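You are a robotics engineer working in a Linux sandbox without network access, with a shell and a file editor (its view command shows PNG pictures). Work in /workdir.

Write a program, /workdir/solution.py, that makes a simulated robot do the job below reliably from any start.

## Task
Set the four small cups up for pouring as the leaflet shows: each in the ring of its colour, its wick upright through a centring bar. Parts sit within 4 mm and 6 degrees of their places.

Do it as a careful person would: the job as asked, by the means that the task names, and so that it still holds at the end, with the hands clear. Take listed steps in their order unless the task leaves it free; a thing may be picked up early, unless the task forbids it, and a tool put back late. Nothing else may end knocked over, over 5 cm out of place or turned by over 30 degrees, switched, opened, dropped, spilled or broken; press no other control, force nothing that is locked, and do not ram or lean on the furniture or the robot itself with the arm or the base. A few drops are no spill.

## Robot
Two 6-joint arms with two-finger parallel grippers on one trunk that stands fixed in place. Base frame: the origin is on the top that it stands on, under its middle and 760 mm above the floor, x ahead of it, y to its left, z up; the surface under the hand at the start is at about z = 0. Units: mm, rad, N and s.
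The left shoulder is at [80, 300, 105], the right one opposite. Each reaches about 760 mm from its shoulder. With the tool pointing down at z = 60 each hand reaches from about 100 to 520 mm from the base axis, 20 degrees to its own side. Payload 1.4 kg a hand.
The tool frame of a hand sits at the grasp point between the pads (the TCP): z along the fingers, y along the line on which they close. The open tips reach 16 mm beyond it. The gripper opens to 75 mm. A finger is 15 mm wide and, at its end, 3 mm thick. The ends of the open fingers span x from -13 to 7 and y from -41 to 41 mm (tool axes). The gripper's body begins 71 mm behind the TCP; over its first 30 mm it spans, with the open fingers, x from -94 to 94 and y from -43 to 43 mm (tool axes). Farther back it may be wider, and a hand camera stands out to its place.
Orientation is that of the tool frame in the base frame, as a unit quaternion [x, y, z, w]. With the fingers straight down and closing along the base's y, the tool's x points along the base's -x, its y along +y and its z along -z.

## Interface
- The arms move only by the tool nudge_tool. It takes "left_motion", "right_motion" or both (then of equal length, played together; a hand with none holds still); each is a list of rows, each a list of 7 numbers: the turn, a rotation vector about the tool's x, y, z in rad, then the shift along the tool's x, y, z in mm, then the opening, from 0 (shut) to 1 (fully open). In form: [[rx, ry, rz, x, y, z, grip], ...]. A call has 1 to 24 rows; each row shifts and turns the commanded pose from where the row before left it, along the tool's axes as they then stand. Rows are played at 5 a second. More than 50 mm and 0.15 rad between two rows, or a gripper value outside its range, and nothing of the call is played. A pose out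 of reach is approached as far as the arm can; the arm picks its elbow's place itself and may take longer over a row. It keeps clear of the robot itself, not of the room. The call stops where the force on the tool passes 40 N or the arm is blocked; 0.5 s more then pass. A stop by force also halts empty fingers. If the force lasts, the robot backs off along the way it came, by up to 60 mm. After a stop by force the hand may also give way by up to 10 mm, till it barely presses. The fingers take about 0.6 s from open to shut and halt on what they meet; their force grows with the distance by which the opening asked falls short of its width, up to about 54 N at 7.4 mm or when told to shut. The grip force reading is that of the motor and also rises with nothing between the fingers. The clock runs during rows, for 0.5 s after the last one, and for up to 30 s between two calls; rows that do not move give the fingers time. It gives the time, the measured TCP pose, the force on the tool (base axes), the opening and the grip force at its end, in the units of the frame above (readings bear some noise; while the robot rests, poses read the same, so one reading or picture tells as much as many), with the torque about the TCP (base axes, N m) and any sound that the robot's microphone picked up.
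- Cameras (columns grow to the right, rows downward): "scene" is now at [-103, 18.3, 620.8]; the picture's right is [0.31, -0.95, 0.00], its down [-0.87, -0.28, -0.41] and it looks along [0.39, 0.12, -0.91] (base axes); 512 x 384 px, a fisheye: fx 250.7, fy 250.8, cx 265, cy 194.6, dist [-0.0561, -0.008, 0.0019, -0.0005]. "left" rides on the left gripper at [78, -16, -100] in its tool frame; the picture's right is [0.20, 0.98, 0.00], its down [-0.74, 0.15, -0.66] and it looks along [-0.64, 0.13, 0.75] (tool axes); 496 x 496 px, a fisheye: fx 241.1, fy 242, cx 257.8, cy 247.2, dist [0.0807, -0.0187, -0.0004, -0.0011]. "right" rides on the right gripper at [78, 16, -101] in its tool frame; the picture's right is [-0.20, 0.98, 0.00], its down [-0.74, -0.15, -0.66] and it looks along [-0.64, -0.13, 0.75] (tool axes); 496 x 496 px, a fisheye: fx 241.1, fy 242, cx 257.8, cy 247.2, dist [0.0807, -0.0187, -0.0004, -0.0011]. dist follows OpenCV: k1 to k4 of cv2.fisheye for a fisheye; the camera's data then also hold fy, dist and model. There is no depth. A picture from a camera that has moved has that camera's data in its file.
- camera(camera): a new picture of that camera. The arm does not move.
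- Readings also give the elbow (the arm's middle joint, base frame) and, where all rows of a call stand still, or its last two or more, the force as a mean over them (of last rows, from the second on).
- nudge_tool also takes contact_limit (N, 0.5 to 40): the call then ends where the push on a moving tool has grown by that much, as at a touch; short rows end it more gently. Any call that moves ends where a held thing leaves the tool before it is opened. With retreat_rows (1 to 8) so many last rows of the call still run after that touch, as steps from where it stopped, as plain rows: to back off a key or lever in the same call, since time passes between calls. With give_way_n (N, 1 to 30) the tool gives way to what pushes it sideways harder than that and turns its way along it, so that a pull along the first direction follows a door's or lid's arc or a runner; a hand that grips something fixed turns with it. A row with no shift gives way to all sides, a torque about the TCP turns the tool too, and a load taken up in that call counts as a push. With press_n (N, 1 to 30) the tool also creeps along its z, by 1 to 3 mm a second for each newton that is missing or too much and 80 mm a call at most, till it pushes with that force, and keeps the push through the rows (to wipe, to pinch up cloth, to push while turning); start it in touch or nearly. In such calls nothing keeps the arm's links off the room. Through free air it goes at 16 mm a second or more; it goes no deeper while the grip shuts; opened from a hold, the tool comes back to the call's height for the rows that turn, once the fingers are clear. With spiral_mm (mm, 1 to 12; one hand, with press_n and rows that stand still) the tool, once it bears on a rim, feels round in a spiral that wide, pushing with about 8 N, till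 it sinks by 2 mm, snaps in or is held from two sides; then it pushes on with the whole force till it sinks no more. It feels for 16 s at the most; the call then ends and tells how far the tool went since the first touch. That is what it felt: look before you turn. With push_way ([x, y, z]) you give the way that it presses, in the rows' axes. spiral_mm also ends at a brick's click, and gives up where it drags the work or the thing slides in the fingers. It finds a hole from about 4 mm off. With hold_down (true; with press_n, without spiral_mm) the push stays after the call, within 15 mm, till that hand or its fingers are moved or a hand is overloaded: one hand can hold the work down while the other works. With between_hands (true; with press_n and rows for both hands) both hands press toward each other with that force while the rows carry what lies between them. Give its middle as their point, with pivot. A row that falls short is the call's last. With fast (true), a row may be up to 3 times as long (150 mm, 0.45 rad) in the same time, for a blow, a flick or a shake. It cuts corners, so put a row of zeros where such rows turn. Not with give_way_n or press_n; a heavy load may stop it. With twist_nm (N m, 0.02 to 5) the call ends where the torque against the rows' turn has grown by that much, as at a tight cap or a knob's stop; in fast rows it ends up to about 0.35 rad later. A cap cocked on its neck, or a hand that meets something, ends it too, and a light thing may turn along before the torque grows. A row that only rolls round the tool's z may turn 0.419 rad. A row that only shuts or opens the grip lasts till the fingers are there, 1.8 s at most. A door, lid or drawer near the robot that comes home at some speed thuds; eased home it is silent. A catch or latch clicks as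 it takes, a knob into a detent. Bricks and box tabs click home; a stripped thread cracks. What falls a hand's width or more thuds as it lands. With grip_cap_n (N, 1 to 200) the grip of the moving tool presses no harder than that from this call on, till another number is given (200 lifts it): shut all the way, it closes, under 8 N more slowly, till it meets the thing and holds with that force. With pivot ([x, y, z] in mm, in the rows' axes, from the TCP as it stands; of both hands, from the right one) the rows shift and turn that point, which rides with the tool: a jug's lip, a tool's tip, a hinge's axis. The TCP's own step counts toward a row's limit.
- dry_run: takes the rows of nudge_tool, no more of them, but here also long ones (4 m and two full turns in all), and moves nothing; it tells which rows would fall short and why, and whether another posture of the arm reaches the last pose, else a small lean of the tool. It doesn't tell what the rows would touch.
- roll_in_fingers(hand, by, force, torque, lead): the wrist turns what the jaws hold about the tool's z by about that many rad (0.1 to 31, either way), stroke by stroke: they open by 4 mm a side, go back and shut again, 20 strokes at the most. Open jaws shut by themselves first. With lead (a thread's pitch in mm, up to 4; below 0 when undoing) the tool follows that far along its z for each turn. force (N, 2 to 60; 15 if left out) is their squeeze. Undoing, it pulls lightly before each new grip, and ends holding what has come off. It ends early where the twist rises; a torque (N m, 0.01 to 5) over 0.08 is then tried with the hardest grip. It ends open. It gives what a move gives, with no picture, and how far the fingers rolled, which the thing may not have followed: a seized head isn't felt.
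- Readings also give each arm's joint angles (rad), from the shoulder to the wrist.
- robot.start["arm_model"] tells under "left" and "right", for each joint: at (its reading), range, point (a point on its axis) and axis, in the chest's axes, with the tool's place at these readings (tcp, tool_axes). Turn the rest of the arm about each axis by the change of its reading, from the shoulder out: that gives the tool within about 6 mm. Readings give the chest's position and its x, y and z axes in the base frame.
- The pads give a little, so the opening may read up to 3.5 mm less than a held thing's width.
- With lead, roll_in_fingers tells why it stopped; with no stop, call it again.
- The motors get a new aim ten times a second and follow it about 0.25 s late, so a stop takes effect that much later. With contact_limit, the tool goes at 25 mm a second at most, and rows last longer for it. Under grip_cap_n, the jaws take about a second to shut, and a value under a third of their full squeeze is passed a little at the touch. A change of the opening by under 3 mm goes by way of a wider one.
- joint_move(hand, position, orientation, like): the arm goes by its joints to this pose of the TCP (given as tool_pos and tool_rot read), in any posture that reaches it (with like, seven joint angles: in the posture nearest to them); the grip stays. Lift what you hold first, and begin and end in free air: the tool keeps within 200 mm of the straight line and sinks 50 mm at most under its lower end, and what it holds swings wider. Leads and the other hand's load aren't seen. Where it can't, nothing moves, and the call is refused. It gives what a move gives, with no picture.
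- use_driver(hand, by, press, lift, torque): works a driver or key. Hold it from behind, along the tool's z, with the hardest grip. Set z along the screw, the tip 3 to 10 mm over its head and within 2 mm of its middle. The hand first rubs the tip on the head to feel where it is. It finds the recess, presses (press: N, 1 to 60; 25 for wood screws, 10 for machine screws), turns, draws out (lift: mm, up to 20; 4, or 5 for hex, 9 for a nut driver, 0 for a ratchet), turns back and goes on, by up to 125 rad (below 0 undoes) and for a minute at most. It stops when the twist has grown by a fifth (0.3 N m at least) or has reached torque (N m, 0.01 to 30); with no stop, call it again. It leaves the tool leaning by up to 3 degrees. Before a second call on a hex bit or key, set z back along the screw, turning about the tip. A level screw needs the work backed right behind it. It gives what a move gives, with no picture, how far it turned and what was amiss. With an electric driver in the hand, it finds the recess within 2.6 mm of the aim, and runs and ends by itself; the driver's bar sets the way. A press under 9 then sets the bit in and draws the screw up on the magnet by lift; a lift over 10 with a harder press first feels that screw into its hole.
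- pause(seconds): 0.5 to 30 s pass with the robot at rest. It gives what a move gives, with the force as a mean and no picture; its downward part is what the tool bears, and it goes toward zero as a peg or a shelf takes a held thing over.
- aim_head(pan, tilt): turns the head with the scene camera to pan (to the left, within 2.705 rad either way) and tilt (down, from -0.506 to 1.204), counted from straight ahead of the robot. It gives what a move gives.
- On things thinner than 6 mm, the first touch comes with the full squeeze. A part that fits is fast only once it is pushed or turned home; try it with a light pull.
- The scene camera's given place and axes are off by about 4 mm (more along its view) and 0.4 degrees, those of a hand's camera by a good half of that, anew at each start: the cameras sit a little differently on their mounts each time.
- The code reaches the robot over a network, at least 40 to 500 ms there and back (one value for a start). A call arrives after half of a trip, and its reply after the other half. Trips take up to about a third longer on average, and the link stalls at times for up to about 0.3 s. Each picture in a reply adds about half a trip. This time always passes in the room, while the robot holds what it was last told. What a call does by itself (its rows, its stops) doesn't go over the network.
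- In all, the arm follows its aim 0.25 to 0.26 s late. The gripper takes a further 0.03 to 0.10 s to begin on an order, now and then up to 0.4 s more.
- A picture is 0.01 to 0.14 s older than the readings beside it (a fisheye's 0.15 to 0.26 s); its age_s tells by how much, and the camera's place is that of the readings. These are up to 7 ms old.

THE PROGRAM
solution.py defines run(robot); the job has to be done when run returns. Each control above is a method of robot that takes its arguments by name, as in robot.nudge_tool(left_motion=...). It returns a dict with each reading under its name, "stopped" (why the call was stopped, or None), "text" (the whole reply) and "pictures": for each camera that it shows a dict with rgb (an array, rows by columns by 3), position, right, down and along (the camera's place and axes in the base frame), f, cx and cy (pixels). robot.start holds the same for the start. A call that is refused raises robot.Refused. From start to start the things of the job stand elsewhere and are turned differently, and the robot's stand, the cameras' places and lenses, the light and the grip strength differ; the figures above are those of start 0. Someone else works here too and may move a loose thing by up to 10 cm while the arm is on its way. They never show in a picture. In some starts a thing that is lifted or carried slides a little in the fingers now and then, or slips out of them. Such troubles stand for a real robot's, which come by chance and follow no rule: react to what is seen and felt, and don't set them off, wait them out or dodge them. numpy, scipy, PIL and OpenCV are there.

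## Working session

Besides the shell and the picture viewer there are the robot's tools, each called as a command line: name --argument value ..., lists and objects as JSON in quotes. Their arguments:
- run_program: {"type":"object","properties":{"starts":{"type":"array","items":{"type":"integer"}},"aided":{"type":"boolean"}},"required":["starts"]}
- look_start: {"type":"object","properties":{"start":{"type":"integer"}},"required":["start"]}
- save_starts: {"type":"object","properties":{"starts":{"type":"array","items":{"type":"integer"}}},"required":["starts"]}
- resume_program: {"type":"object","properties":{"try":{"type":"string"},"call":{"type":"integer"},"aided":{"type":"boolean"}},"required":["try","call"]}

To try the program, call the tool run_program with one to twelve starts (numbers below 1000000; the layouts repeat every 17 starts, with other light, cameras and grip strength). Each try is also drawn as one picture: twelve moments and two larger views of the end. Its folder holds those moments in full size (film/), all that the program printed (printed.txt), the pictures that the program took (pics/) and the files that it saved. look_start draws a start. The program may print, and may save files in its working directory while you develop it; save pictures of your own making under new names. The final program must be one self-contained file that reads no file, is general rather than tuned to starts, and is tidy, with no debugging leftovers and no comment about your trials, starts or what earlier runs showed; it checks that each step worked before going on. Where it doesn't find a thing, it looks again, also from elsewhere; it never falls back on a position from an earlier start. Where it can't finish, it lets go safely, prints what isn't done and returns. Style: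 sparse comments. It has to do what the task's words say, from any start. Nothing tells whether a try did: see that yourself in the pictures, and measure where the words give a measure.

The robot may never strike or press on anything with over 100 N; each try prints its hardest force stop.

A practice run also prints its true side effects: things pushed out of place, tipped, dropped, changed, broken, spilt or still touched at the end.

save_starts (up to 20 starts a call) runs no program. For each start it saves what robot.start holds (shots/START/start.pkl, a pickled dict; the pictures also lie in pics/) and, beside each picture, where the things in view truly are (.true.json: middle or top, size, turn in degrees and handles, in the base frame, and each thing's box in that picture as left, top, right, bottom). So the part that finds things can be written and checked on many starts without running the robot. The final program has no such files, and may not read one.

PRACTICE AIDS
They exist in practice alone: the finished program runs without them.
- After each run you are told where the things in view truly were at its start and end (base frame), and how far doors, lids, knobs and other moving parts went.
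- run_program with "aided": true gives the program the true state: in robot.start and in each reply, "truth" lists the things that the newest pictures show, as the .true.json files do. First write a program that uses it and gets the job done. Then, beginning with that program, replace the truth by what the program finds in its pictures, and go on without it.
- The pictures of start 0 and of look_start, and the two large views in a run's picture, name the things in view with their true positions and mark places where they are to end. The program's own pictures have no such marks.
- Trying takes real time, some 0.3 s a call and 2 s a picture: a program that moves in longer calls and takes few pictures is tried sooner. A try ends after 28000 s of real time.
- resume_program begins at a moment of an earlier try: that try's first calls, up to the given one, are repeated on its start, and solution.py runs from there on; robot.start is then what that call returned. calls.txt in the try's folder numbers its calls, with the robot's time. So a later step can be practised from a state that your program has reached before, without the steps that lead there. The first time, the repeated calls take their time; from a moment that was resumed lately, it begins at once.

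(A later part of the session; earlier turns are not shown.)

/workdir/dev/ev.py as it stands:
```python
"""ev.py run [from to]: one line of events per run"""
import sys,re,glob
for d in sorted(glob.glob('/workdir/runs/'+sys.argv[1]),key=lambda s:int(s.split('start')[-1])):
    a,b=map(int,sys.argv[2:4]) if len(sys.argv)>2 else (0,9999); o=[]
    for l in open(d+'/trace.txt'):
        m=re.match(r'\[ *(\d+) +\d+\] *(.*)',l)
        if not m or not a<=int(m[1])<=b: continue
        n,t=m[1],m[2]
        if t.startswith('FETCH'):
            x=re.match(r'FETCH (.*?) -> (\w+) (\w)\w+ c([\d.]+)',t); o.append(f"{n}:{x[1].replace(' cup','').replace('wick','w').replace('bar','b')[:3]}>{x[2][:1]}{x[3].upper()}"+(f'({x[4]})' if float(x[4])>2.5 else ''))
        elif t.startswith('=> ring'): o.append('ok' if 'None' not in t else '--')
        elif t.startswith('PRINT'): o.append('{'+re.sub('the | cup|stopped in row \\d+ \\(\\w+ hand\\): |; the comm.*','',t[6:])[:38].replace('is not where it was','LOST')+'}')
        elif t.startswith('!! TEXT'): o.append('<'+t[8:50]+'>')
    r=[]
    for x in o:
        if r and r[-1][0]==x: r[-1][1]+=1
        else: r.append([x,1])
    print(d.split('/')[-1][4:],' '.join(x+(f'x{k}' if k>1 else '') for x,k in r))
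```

run_program --starts '[191,197,203,189,187,194,196,188,192,202]' --aided true

```text
start 191: the program ran to its end; ended at 1300 s after 551 calls; force stops 1, the hardest at 40 N; side effects: none; picture: runs/021_start191/film.png
truly, at the start (base frame, mm): pouring jig middle [241.0, -212.0, 14.0], turned -87.0 degrees; small casting cup middle [212.0, 12.0, 40.0], turned 38.0 degrees; short waxed wick middle [220.0, -498.0, 52.0], turned -90.0 degrees; wick centring bar middle [68.0, -514.0, 6.0], turned -56.0 degrees; small casting cup middle [244.0, 146.0, 40.0], turned 76.0 degrees; short waxed wick middle [280.0, -498.0, 52.0], turned -90.0 degrees; wick centring bar middle [174.0, -461.0, 13.0], turned 4.0 degrees; small casting cup middle [459.0, 78.0, 36.0], turned 29.0 degrees; short waxed wick middle [340.0, -498.0, 52.0], turned -90.0 degrees; wick centring bar middle [323.0, -554.0, 8.0], turned -7.0 degrees; small casting cup middle [407.0, 234.0, 26.0], turned -4.0 degrees; wick centring bar middle [494.0, -504.0, 6.0], turned -55.0 degrees; craft stick middle [382.0, 265.0, 1.0], turned -66.0 degrees; craft stick middle [337.0, 297.0, 1.0], turned -81.0 degrees; craft stick middle [312.0, 269.0, 1.0], turned -88.0 degrees; craft stick middle [297.0, 291.0, 1.0], turned -90.0 degrees
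truly, at the end (base frame, mm): pouring jig middle [241.0, -212.0, 14.0], turned -87.0 degrees; small casting cup middle [285.0, -162.0, 41.0], turned 9.0 degrees; short waxed wick middle [193.0, -167.0, 57.0], turned 4.0 degrees; wick centring bar middle [199.0, -261.0, 75.0], turned 97.0 degrees; small casting cup middle [291.0, -257.0, 41.0], turned 4.0 degrees; wick centring bar middle [191.0, -167.0, 75.0], turned 90.0 degrees; small casting cup middle [191.0, -167.0, 41.0], turned -31.0 degrees; short waxed wick middle [197.0, -261.0, 57.0], turned -55.0 degrees; wick centring bar middle [285.0, -162.0, 75.0], turned 95.0 degrees; small casting cup middle [198.0, -261.0, 41.0], turned 102.0 degrees; short waxed wick middle [291.0, -258.0, 57.0], turned -73.0 degrees; wick centring bar middle [291.0, -257.0, 75.0], turned 94.0 degrees; kitchen scale middle [50.0, 630.0, 9.0], turned -90.0 degrees; kitchen scale tare button middle [-36.0, 575.0, 19.0], slid to -0.0 (shut 0.0, open 2.0); sponge middle [25.0, -830.0, 16.0]; wick bar board middle [310.0, -440.0, 5.0], turned -90.0 degrees
truly, parts that move: kitchen scale tare button slides from 0 (shut) to 2 (open) mm: -0 at the start, -0 to -0 on the way, -0 at the end; left hot plate heat dial turns from 210 (shut) to 0 (open) degrees: 210 at the start, 210 to 210 on the way, 210 at the end
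all cups, wicks and bars are in place

start 197: the program ran to its end; ended at 1148 s after 502 calls; force stops 0; side effects: none; picture: runs/021_start197/film.png
truly, at the start (base frame, mm): pouring jig middle [219.0, 129.0, 14.0], turned -105.0 degrees; small casting cup middle [252.0, 347.0, 40.0], turned 101.0 degrees; wick centring bar middle [189.0, -130.0, 15.0], turned 175.0 degrees; small casting cup middle [241.0, 461.0, 40.0], turned 21.0 degrees; short waxed wick middle [280.0, -198.0, 52.0], turned -90.0 degrees; wick centring bar middle [306.0, -127.0, 15.0], turned -95.0 degrees; small casting cup middle [393.0, 298.0, 40.0], turned 2.0 degrees; short waxed wick middle [340.0, -198.0, 52.0], turned -90.0 degrees; wick centring bar middle [385.0, -257.0, 8.0], turned 162.0 degrees; small casting cup middle [426.0, 456.0, 40.0], turned 15.0 degrees; short waxed wick middle [400.0, -198.0, 52.0], turned -90.0 degrees; wick centring bar middle [457.0, -53.0, 8.0], turned -86.0 degrees; steel wax pitcher middle [413.0, -426.0, 48.0], turned 60.0 degrees; casting cup board middle [309.0, 366.0, 5.0], turned -90.0 degrees; left hot plate heat dial middle [523.0, -395.0, 43.0], turned to 210.0 degrees (shut 210.0, open 0.0); wick bar board middle [310.0, -140.0, 5.0], turned -90.0 degrees
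truly, at the end (base frame, mm): pouring jig middle [219.0, 129.0, 14.0], turned -105.0 degrees; small casting cup middle [276.0, 162.0, 41.0], turned 64.0 degrees; short waxed wick middle [186.0, 185.0, 57.0], turned -31.0 degrees; wick centring bar middle [184.0, 186.0, 75.0], turned 78.0 degrees; small casting cup middle [253.0, 71.0, 41.0], turned -60.0 degrees; short waxed wick middle [276.0, 164.0, 57.0], turned -59.0 degrees; wick centring bar middle [161.0, 96.0, 75.0], turned -105.0 degrees; small casting cup middle [184.0, 186.0, 41.0], turned -8.0 degrees; wick centring bar middle [251.0, 72.0, 75.0], turned -105.0 degrees; small casting cup middle [161.0, 96.0, 41.0], turned -71.0 degrees; short waxed wick middle [251.0, 70.0, 57.0], turned -39.0 degrees; wick centring bar middle [276.0, 162.0, 75.0], turned -105.0 degrees; sponge middle [25.0, -530.0, 16.0]; candle snuffer middle [58.0, -670.0, 15.0], turned 174.0 degrees; trivet middle [250.0, -610.0, 9.0], turned -85.0 degrees; casting cup board middle [309.0, 366.0, 5.0], turned -90.0 degrees
truly, parts that move: left hot plate heat dial turns from 210 (shut) to 0 (open) degrees: 210 at the start, 210 to 210 on the way, 210 at the end; kitchen scale tare button slides from 0 (shut) to 2 (open) mm: -0 at the start, -0 to -0 on the way, -0 at the end
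all cups, wicks and bars are in place

start 203: the program ran to its end; ended at 2047 s after 646 calls; force stops 0; side effects: wicking cup blue broken; picture: runs/021_start203/film.png
truly, at the start (base frame, mm): pouring jig middle [226.0, -18.0, 14.0], turned -79.0 degrees; small casting cup middle [140.0, 161.0, 25.0], turned -93.0 degrees; short waxed wick middle [220.0, -348.0, 52.0], turned -90.0 degrees; wick centring bar middle [170.0, -249.0, 11.0], turned -114.0 degrees; small casting cup middle [139.0, 296.0, 25.0], turned -94.0 degrees; short waxed wick middle [280.0, -348.0, 52.0], turned -90.0 degrees; wick centring bar middle [408.0, -399.0, 11.0], turned -166.0 degrees; small casting cup middle [436.0, 177.0, 40.0], turned -95.0 degrees; short waxed wick middle [340.0, -348.0, 52.0], turned -90.0 degrees; wick centring bar middle [399.0, -243.0, 15.0], turned 52.0 degrees; small casting cup middle [333.0, 294.0, 40.0], turned -24.0 degrees; short waxed wick middle [400.0, -348.0, 52.0], turned -90.0 degrees; wick centring bar middle [460.0, -230.0, 6.0], turned -92.0 degrees; wick bar board middle [310.0, -290.0, 5.0], turned -90.0 degrees; casting cup board middle [323.0, 213.0, 5.0], turned -91.0 degrees; craft stick middle [382.0, 415.0, 1.0], turned -66.0 degrees
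truly, at the end (base frame, mm): pouring jig middle [226.0, -18.0, 14.0], turned -79.0 degrees; small casting cup middle [264.0, 38.0, 41.0], turned 2.0 degrees; short waxed wick middle [172.0, 19.0, 57.0], turned 24.0 degrees; wick centring bar middle [170.0, -249.0, 11.0], turned -114.0 degrees; small casting cup middle [303.0, -7.0, 50.0], turned -46.0 degrees; short waxed wick middle [263.0, 37.0, 57.0], turned -24.0 degrees; wick centring bar middle [408.0, -399.0, 11.0], turned -166.0 degrees; small casting cup middle [173.0, 19.0, 40.0], turned -109.0 degrees; short waxed wick middle [190.0, -73.0, 57.0], turned -26.0 degrees; wick centring bar middle [399.0, -243.0, 15.0], turned 52.0 degrees; small casting cup middle [190.0, -73.0, 41.0], turned -82.0 degrees; wick centring bar middle [460.0, -230.0, 6.0], turned -92.0 degrees; sponge middle [25.0, -680.0, 16.0]; kitchen scale tare button middle [-36.0, 725.0, 19.0], slid to -0.0 (shut 0.0, open 2.0); craft stick middle [270.0, 435.0, 1.0], turned -92.0 degrees; craft stick middle [282.0, 424.0, 1.0], turned -91.0 degrees
truly, parts that move: kitchen scale tare button slides from 0 (shut) to 2 (open) mm: -0 at the start, -0 to -0 on the way, -0 at the end; left hot plate heat dial turns from 210 (shut) to 0 (open) degrees: 210 at the start, 210 to 210 on the way, 210 at the end
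not in place: blue cup, wick, bar, bar, bar, bar

start 189: the program ran to its end; ended at 866 s after 410 calls; force stops 0; side effects: none; picture: runs/021_start189/film.png
truly, at the start (base frame, mm): pouring jig middle [237.0, 119.0, 14.0], turned -96.0 degrees; small casting cup middle [173.0, 321.0, 40.0], turned -33.0 degrees; short waxed wick middle [220.0, -198.0, 52.0], turned -90.0 degrees; wick centring bar middle [65.0, -103.0, 6.0], turned 67.0 degrees; small casting cup middle [193.0, 444.0, 40.0], turned 110.0 degrees; short waxed wick middle [280.0, -198.0, 52.0], turned -90.0 degrees; wick centring bar middle [202.0, -79.0, 15.0], turned 18.0 degrees; small casting cup middle [329.0, 369.0, 40.0], turned -50.0 degrees; short waxed wick middle [340.0, -198.0, 52.0], turned -90.0 degrees; wick centring bar middle [506.0, -221.0, 6.0], turned -24.0 degrees; small casting cup middle [474.0, 455.0, 25.0], turned -85.0 degrees; short waxed wick middle [400.0, -198.0, 52.0], turned -90.0 degrees; wick centring bar middle [430.0, -141.0, 15.0], turned -21.0 degrees; steel wax pitcher middle [413.0, -426.0, 48.0], turned 60.0 degrees; casting cup board middle [296.0, 377.0, 5.0], turned -87.0 degrees; left hot plate heat dial middle [523.0, -395.0, 43.0], turned to 210.0 degrees (shut 210.0, open 0.0)
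truly, at the end (base frame, mm): pouring jig middle [237.0, 118.0, 14.0], turned -96.0 degrees; small casting cup middle [289.0, 161.0, 41.0], turned -49.0 degrees; short waxed wick middle [196.0, 168.0, 57.0], turned -36.0 degrees; wick centring bar middle [185.0, 76.0, 75.0], turned 85.0 degrees; small casting cup middle [279.0, 67.0, 41.0], turned 13.0 degrees; short waxed wick middle [289.0, 161.0, 57.0], turned -42.0 degrees; wick centring bar middle [196.0, 169.0, 75.0], turned -97.0 degrees; small casting cup middle [195.0, 170.0, 41.0], turned -107.0 degrees; short waxed wick middle [185.0, 77.0, 57.0], turned -41.0 degrees; wick centring bar middle [280.0, 68.0, 75.0], turned 85.0 degrees; small casting cup middle [186.0, 76.0, 41.0], turned -6.0 degrees; short waxed wick middle [279.0, 67.0, 57.0], turned -52.0 degrees; wick centring bar middle [288.0, 162.0, 75.0], turned 85.0 degrees; sponge middle [25.0, -530.0, 16.0]; candle snuffer middle [58.0, -670.0, 15.0], turned 174.0 degrees; trivet middle [250.0, -610.0, 9.0], turned -85.0 degrees
truly, parts that move: left hot plate heat dial turns from 210 (shut) to 0 (open) degrees: 210 at the start, 210 to 210 on the way, 210 at the end; kitchen scale tare button slides from 0 (shut) to 2 (open) mm: -0 at the start, -0 to -0 on the way, -0 at the end
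all cups, wicks and bars are in place

start 187: the program ran to its end; ended at 1095 s after 517 calls; force stops 0; side effects: none; picture: runs/021_start187/film.png
truly, at the start (base frame, mm): pouring jig middle [256.0, 93.0, 14.0], turned -91.0 degrees; small casting cup middle [201.0, 283.0, 40.0], turned 160.0 degrees; wick centring bar middle [197.0, -121.0, 15.0], turned -139.0 degrees; small casting cup middle [207.0, 380.0, 40.0], turned 94.0 degrees; short waxed wick middle [280.0, -198.0, 52.0], turned -90.0 degrees; wick centring bar middle [340.0, -70.0, 15.0], turned -179.0 degrees; small casting cup middle [322.0, 265.0, 40.0], turned -161.0 degrees; short waxed wick middle [340.0, -198.0, 52.0], turned -90.0 degrees; wick centring bar middle [421.0, 75.0, 6.0], turned 63.0 degrees; small casting cup middle [477.0, 359.0, 35.0], turned -140.0 degrees; short waxed wick middle [400.0, -198.0, 52.0], turned -90.0 degrees; wick centring bar middle [420.0, -135.0, 15.0], turned 58.0 degrees; steel wax pitcher middle [413.0, -426.0, 48.0], turned 60.0 degrees; casting cup board middle [309.0, 345.0, 5.0], turned -96.0 degrees; left hot plate heat dial middle [523.0, -395.0, 43.0], turned to 210.0 degrees (shut 210.0, open 0.0); wick bar board middle [310.0, -140.0, 5.0], turned -90.0 degrees
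truly, at the end (base frame, mm): pouring jig middle [256.0, 93.0, 14.0], turned -91.0 degrees; small casting cup middle [304.0, 138.0, 41.0], turned 118.0 degrees; short waxed wick middle [211.0, 141.0, 57.0], turned -32.0 degrees; wick centring bar middle [207.0, 47.0, 75.0], turned -92.0 degrees; small casting cup middle [302.0, 44.0, 41.0], turned -2.0 degrees; short waxed wick middle [304.0, 139.0, 57.0], turned -63.0 degrees; wick centring bar middle [303.0, 139.0, 75.0], turned 90.0 degrees; small casting cup middle [210.0, 140.0, 41.0], turned 155.0 degrees; short waxed wick middle [209.0, 46.0, 57.0], turned -56.0 degrees; wick centring bar middle [210.0, 140.0, 75.0], turned 90.0 degrees; small casting cup middle [208.0, 47.0, 41.0], turned -108.0 degrees; short waxed wick middle [303.0, 44.0, 57.0], turned -42.0 degrees; wick centring bar middle [304.0, 44.0, 75.0], turned 89.0 degrees; sponge middle [25.0, -530.0, 16.0]; candle snuffer middle [58.0, -670.0, 15.0], turned 174.0 degrees; trivet middle [250.0, -610.0, 9.0], turned -85.0 degrees
truly, parts that move: left hot plate heat dial turns from 210 (shut) to 0 (open) degrees: 210 at the start, 210 to 210 on the way, 210 at the end; kitchen scale tare button slides from 0 (shut) to 2 (open) mm: -0 at the start, -0 to -0 on the way, -0 at the end
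all cups, wicks and bars are in place

start 194: the program ran to its end; ended at 900 s after 405 calls; force stops 0; side effects: none; picture: runs/021_start194/film.png
truly, at the start (base frame, mm): pouring jig middle [268.0, -169.0, 14.0], turned -87.0 degrees; small casting cup middle [273.0, 65.0, 40.0], turned -82.0 degrees; short waxed wick middle [220.0, -498.0, 52.0], turned -90.0 degrees; wick centring bar middle [39.0, -496.0, 6.0], turned -46.0 degrees; small casting cup middle [187.0, 207.0, 25.0], turned 174.0 degrees; short waxed wick middle [280.0, -498.0, 52.0], turned -90.0 degrees; wick centring bar middle [177.0, -420.0, 14.0], turned -148.0 degrees; small casting cup middle [389.0, -10.0, 40.0], turned 65.0 degrees; wick centring bar middle [395.0, -415.0, 15.0], turned 143.0 degrees; small casting cup middle [366.0, 131.0, 40.0], turned 171.0 degrees; wick centring bar middle [489.0, -443.0, 6.0], turned 136.0 degrees; craft stick middle [382.0, 265.0, 1.0], turned -66.0 degrees; craft stick middle [337.0, 297.0, 1.0], turned -81.0 degrees; craft stick middle [312.0, 269.0, 1.0], turned -88.0 degrees; craft stick middle [297.0, 291.0, 1.0], turned -90.0 degrees; steel wax pitcher middle [527.0, 306.0, 48.0], turned 10.0 degrees
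truly, at the end (base frame, mm): pouring jig middle [268.0, -169.0, 14.0], turned -87.0 degrees; small casting cup middle [314.0, -120.0, 41.0], turned -103.0 degrees; short waxed wick middle [219.0, -125.0, 57.0], turned 16.0 degrees; wick centring bar middle [223.0, -218.0, 75.0], turned 92.0 degrees; small casting cup middle [318.0, -214.0, 41.0], turned 13.0 degrees; short waxed wick middle [222.0, -219.0, 57.0], turned -32.0 degrees; wick centring bar middle [219.0, -125.0, 75.0], turned -87.0 degrees; small casting cup middle [219.0, -125.0, 41.0], turned 71.0 degrees; short waxed wick middle [313.0, -120.0, 57.0], turned -19.0 degrees; wick centring bar middle [314.0, -120.0, 75.0], turned -88.0 degrees; small casting cup middle [225.0, -218.0, 41.0], turned 126.0 degrees; short waxed wick middle [317.0, -215.0, 57.0], turned -39.0 degrees; wick centring bar middle [318.0, -214.0, 75.0], turned -87.0 degrees; kitchen scale middle [50.0, 630.0, 9.0], turned -90.0 degrees; kitchen scale tare button middle [-36.0, 575.0, 19.0], slid to -0.0 (shut 0.0, open 2.0); wick bar board middle [310.0, -440.0, 5.0], turned -90.0 degrees
truly, parts that move: kitchen scale tare button slides from 0 (shut) to 2 (open) mm: -0 at the start, -0 to -0 on the way, -0 at the end; left hot plate heat dial turns from 210 (shut) to 0 (open) degrees: 210 at the start, 210 to 210 on the way, 210 at the end
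all cups, wicks and bars are in place

start 196: the program ran to its end; ended at 883 s after 396 calls; force stops 0; side effects: none; picture: runs/021_start196/film.png
truly, at the start (base frame, mm): pouring jig middle [260.0, -174.0, 14.0], turned -96.0 degrees; small casting cup middle [172.0, -9.0, 40.0], turned -85.0 degrees; short waxed wick middle [220.0, -498.0, 52.0], turned -90.0 degrees; wick centring bar middle [81.0, -547.0, 6.0], turned 76.0 degrees; small casting cup middle [222.0, 118.0, 40.0], turned -95.0 degrees; short waxed wick middle [280.0, -498.0, 52.0], turned -90.0 degrees; wick centring bar middle [387.0, -461.0, 15.0], turned -179.0 degrees; small casting cup middle [380.0, 42.0, 40.0], turned -32.0 degrees; wick centring bar middle [438.0, -365.0, 15.0], turned 83.0 degrees; small casting cup middle [329.0, 215.0, 25.0], turned -156.0 degrees; wick centring bar middle [490.0, -552.0, 6.0], turned 4.0 degrees; craft stick middle [382.0, 265.0, 1.0], turned -66.0 degrees; craft stick middle [337.0, 297.0, 1.0], turned -81.0 degrees; craft stick middle [312.0, 269.0, 1.0], turned -88.0 degrees; craft stick middle [297.0, 291.0, 1.0], turned -90.0 degrees; steel wax pitcher middle [527.0, 306.0, 48.0], turned 10.0 degrees
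truly, at the end (base frame, mm): pouring jig middle [260.0, -174.0, 14.0], turned -96.0 degrees; small casting cup middle [312.0, -131.0, 41.0], turned -116.0 degrees; short waxed wick middle [209.0, -217.0, 57.0], turned -21.0 degrees; wick centring bar middle [209.0, -216.0, 75.0], turned -96.0 degrees; small casting cup middle [302.0, -225.0, 41.0], turned -163.0 degrees; short waxed wick middle [218.0, -124.0, 57.0], turned 6.0 degrees; wick centring bar middle [313.0, -131.0, 75.0], turned -94.0 degrees; small casting cup middle [217.0, -123.0, 41.0], turned -40.0 degrees; short waxed wick middle [312.0, -132.0, 57.0], turned -17.0 degrees; wick centring bar middle [217.0, -123.0, 75.0], turned -96.0 degrees; small casting cup middle [208.0, -216.0, 41.0], turned 102.0 degrees; short waxed wick middle [300.0, -226.0, 57.0], turned -52.0 degrees; wick centring bar middle [300.0, -224.0, 75.0], turned 80.0 degrees; kitchen scale tare button middle [-36.0, 575.0, 19.0], slid to -0.0 (shut 0.0, open 2.0); kitchen scale middle [50.0, 630.0, 9.0], turned -90.0 degrees; wick bar board middle [310.0, -440.0, 5.0], turned -90.0 degrees
truly, parts that move: kitchen scale tare button slides from 0 (shut) to 2 (open) mm: -0 at the start, -0 to -0 on the way, -0 at the end; left hot plate heat dial turns from 210 (shut) to 0 (open) degrees: 210 at the start, 210 to 210 on the way, 210 at the end
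all cups, wicks and bars are in place

start 188: the program ran to its end; ended at 794 s after 400 calls; force stops 0; side effects: none; picture: runs/021_start188/film.png
truly, at the start (base frame, mm): pouring jig middle [269.0, -35.0, 14.0], turned -86.0 degrees; small casting cup middle [212.0, 140.0, 40.0], turned -133.0 degrees; short waxed wick middle [220.0, -348.0, 52.0], turned -90.0 degrees; wick centring bar middle [126.0, -182.0, 6.0], turned 84.0 degrees; small casting cup middle [270.0, 252.0, 40.0], turned -50.0 degrees; short waxed wick middle [280.0, -348.0, 52.0], turned -90.0 degrees; wick centring bar middle [280.0, -250.0, 15.0], turned -95.0 degrees; small casting cup middle [403.0, 147.0, 40.0], turned 24.0 degrees; short waxed wick middle [340.0, -348.0, 52.0], turned -90.0 degrees; wick centring bar middle [487.0, -350.0, 6.0], turned 40.0 degrees; small casting cup middle [424.0, 269.0, 40.0], turned 34.0 degrees; short waxed wick middle [400.0, -348.0, 52.0], turned -90.0 degrees; wick centring bar middle [387.0, -382.0, 15.0], turned 4.0 degrees; wick bar board middle [310.0, -290.0, 5.0], turned -90.0 degrees; craft stick middle [382.0, 415.0, 1.0], turned -66.0 degrees; casting cup board middle [307.0, 186.0, 5.0], turned -91.0 degrees
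truly, at the end (base frame, mm): pouring jig middle [269.0, -35.0, 14.0], turned -86.0 degrees; small casting cup middle [313.0, 15.0, 41.0], turned -147.0 degrees; short waxed wick middle [219.0, 10.0, 57.0], turned 0.0 degrees; wick centring bar middle [314.0, 15.0, 75.0], turned 90.0 degrees; small casting cup middle [319.0, -79.0, 41.0], turned -101.0 degrees; short waxed wick middle [225.0, -84.0, 57.0], turned -30.0 degrees; wick centring bar middle [217.0, 9.0, 75.0], turned -90.0 degrees; small casting cup middle [218.0, 9.0, 41.0], turned -1.0 degrees; wick centring bar middle [319.0, -78.0, 75.0], turned 93.0 degrees; small casting cup middle [224.0, -85.0, 41.0], turned -31.0 degrees; wick centring bar middle [225.0, -85.0, 75.0], turned 93.0 degrees; sponge middle [25.0, -680.0, 16.0]; kitchen scale tare button middle [-36.0, 725.0, 19.0], slid to -0.0 (shut 0.0, open 2.0); craft stick middle [270.0, 435.0, 1.0], turned -92.0 degrees; kitchen scale middle [50.0, 780.0, 9.0], turned -90.0 degrees; craft stick middle [282.0, 424.0, 1.0], turned -91.0 degrees
truly, parts that move: kitchen scale tare button slides from 0 (shut) to 2 (open) mm: -0 at the start, -0 to -0 on the way, -0 at the end; left hot plate heat dial turns from 210 (shut) to 0 (open) degrees: 210 at the start, 210 to 210 on the way, 210 at the end
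all cups, wicks and bars are in place

start 192: the program ran to its end; ended at 850 s after 426 calls; force stops 0; side effects: none; picture: runs/021_start192/film.png
truly, at the start (base frame, mm): pouring jig middle [228.0, 105.0, 14.0], turned -88.0 degrees; small casting cup middle [356.0, 357.0, 40.0], turned -93.0 degrees; wick centring bar middle [181.0, -112.0, 15.0], turned 67.0 degrees; small casting cup middle [274.0, 270.0, 40.0], turned -120.0 degrees; short waxed wick middle [286.0, -215.0, 52.0], turned -87.0 degrees; wick centring bar middle [294.0, -170.0, 15.0], turned 11.0 degrees; short waxed wick middle [345.0, -211.0, 52.0], turned -87.0 degrees; wick centring bar middle [477.0, -238.0, 6.0], turned -93.0 degrees; small casting cup middle [382.0, 434.0, 40.0], turned 7.0 degrees; short waxed wick middle [405.0, -208.0, 52.0], turned -87.0 degrees; wick centring bar middle [433.0, -75.0, 15.0], turned -161.0 degrees; casting cup board middle [320.0, 347.0, 5.0], turned -90.0 degrees; steel wax pitcher middle [413.0, -426.0, 48.0], turned 60.0 degrees; wick bar board middle [312.0, -155.0, 5.0], turned -87.0 degrees; wicking leaflet middle [589.0, 115.0, 133.0], turned -90.0 degrees; craft stick middle [382.0, 565.0, 1.0], turned -66.0 degrees
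truly, at the end (base frame, mm): pouring jig middle [228.0, 105.0, 14.0], turned -88.0 degrees; small casting cup middle [274.0, 154.0, 41.0], turned -148.0 degrees; short waxed wick middle [179.0, 148.0, 57.0], turned -10.0 degrees; wick centring bar middle [178.0, 150.0, 75.0], turned 92.0 degrees; small casting cup middle [277.0, 59.0, 41.0], turned -150.0 degrees; short waxed wick middle [275.0, 153.0, 57.0], turned -42.0 degrees; wick centring bar middle [183.0, 57.0, 75.0], turned 93.0 degrees; small casting cup middle [179.0, 151.0, 41.0], turned 70.0 degrees; wick centring bar middle [276.0, 60.0, 75.0], turned -87.0 degrees; small casting cup middle [183.0, 57.0, 41.0], turned -88.0 degrees; short waxed wick middle [278.0, 60.0, 57.0], turned -32.0 degrees; wick centring bar middle [273.0, 154.0, 75.0], turned -88.0 degrees; sponge middle [25.0, -530.0, 16.0]; candle snuffer middle [58.0, -670.0, 15.0], turned 174.0 degrees; trivet middle [250.0, -610.0, 9.0], turned -85.0 degrees; craft stick middle [382.0, 565.0, 1.0], turned -66.0 degrees
truly, parts that move: left hot plate heat dial turns from 210 (shut) to 0 (open) degrees: 210 at the start, 210 to 210 on the way, 210 at the end; kitchen scale tare button slides from 0 (shut) to 2 (open) mm: -0 at the start, -0 to -0 on the way, -0 at the end
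all cups, wicks and bars are in place

start 202: the program ran to its end; ended at 1019 s after 440 calls; force stops 0; side effects: none; picture: runs/021_start202/film.png
truly, at the start (base frame, mm): pouring jig middle [251.0, -151.0, 14.0], turned -89.0 degrees; small casting cup middle [143.0, 96.0, 25.0], turned -82.0 degrees; short waxed wick middle [218.0, -507.0, 52.0], turned -89.0 degrees; wick centring bar middle [96.0, -463.0, 6.0], turned -167.0 degrees; small casting cup middle [143.0, 1.0, 25.0], turned 85.0 degrees; short waxed wick middle [278.0, -505.0, 52.0], turned -89.0 degrees; wick centring bar middle [439.0, -450.0, 14.0], turned 0.0 degrees; small casting cup middle [406.0, 18.0, 40.0], turned -57.0 degrees; short waxed wick middle [338.0, -504.0, 52.0], turned -89.0 degrees; wick centring bar middle [356.0, -393.0, 15.0], turned 48.0 degrees; small casting cup middle [414.0, 147.0, 40.0], turned 174.0 degrees; short waxed wick middle [398.0, -503.0, 52.0], turned -89.0 degrees; wick centring bar middle [391.0, -258.0, 6.0], turned -86.0 degrees; craft stick middle [382.0, 265.0, 1.0], turned -66.0 degrees; craft stick middle [337.0, 297.0, 1.0], turned -81.0 degrees; craft stick middle [312.0, 269.0, 1.0], turned -88.0 degrees
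truly, at the end (base frame, mm): pouring jig middle [251.0, -151.0, 14.0], turned -89.0 degrees; small casting cup middle [297.0, -104.0, 41.0], turned 4.0 degrees; short waxed wick middle [205.0, -105.0, 57.0], turned 1.0 degrees; wick centring bar middle [203.0, -200.0, 75.0], turned -89.0 degrees; small casting cup middle [298.0, -198.0, 41.0], turned 45.0 degrees; short waxed wick middle [205.0, -200.0, 57.0], turned -9.0 degrees; wick centring bar middle [298.0, -198.0, 75.0], turned 91.0 degrees; small casting cup middle [204.0, -104.0, 41.0], turned -50.0 degrees; wick centring bar middle [297.0, -104.0, 75.0], turned 91.0 degrees; small casting cup middle [205.0, -200.0, 41.0], turned 120.0 degrees; short waxed wick middle [298.0, -197.0, 57.0], turned -34.0 degrees; wick centring bar middle [204.0, -104.0, 75.0], turned 87.0 degrees; kitchen scale middle [50.0, 630.0, 9.0], turned -90.0 degrees; kitchen scale tare button middle [-36.0, 575.0, 19.0], slid to -0.0 (shut 0.0, open 2.0); wax pellet tub middle [245.0, 640.0, 55.0], turned -70.0 degrees; wick bar board middle [307.0, -447.0, 5.0], turned -89.0 degrees
truly, parts that move: kitchen scale tare button slides from 0 (shut) to 2 (open) mm: -0 at the start, -0 to -0 on the way, -0 at the end; left hot plate heat dial turns from 210 (shut) to 0 (open) degrees: 210 at the start, 210 to 210 on the way, 210 at the end
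all cups, wicks and bars are in place
```

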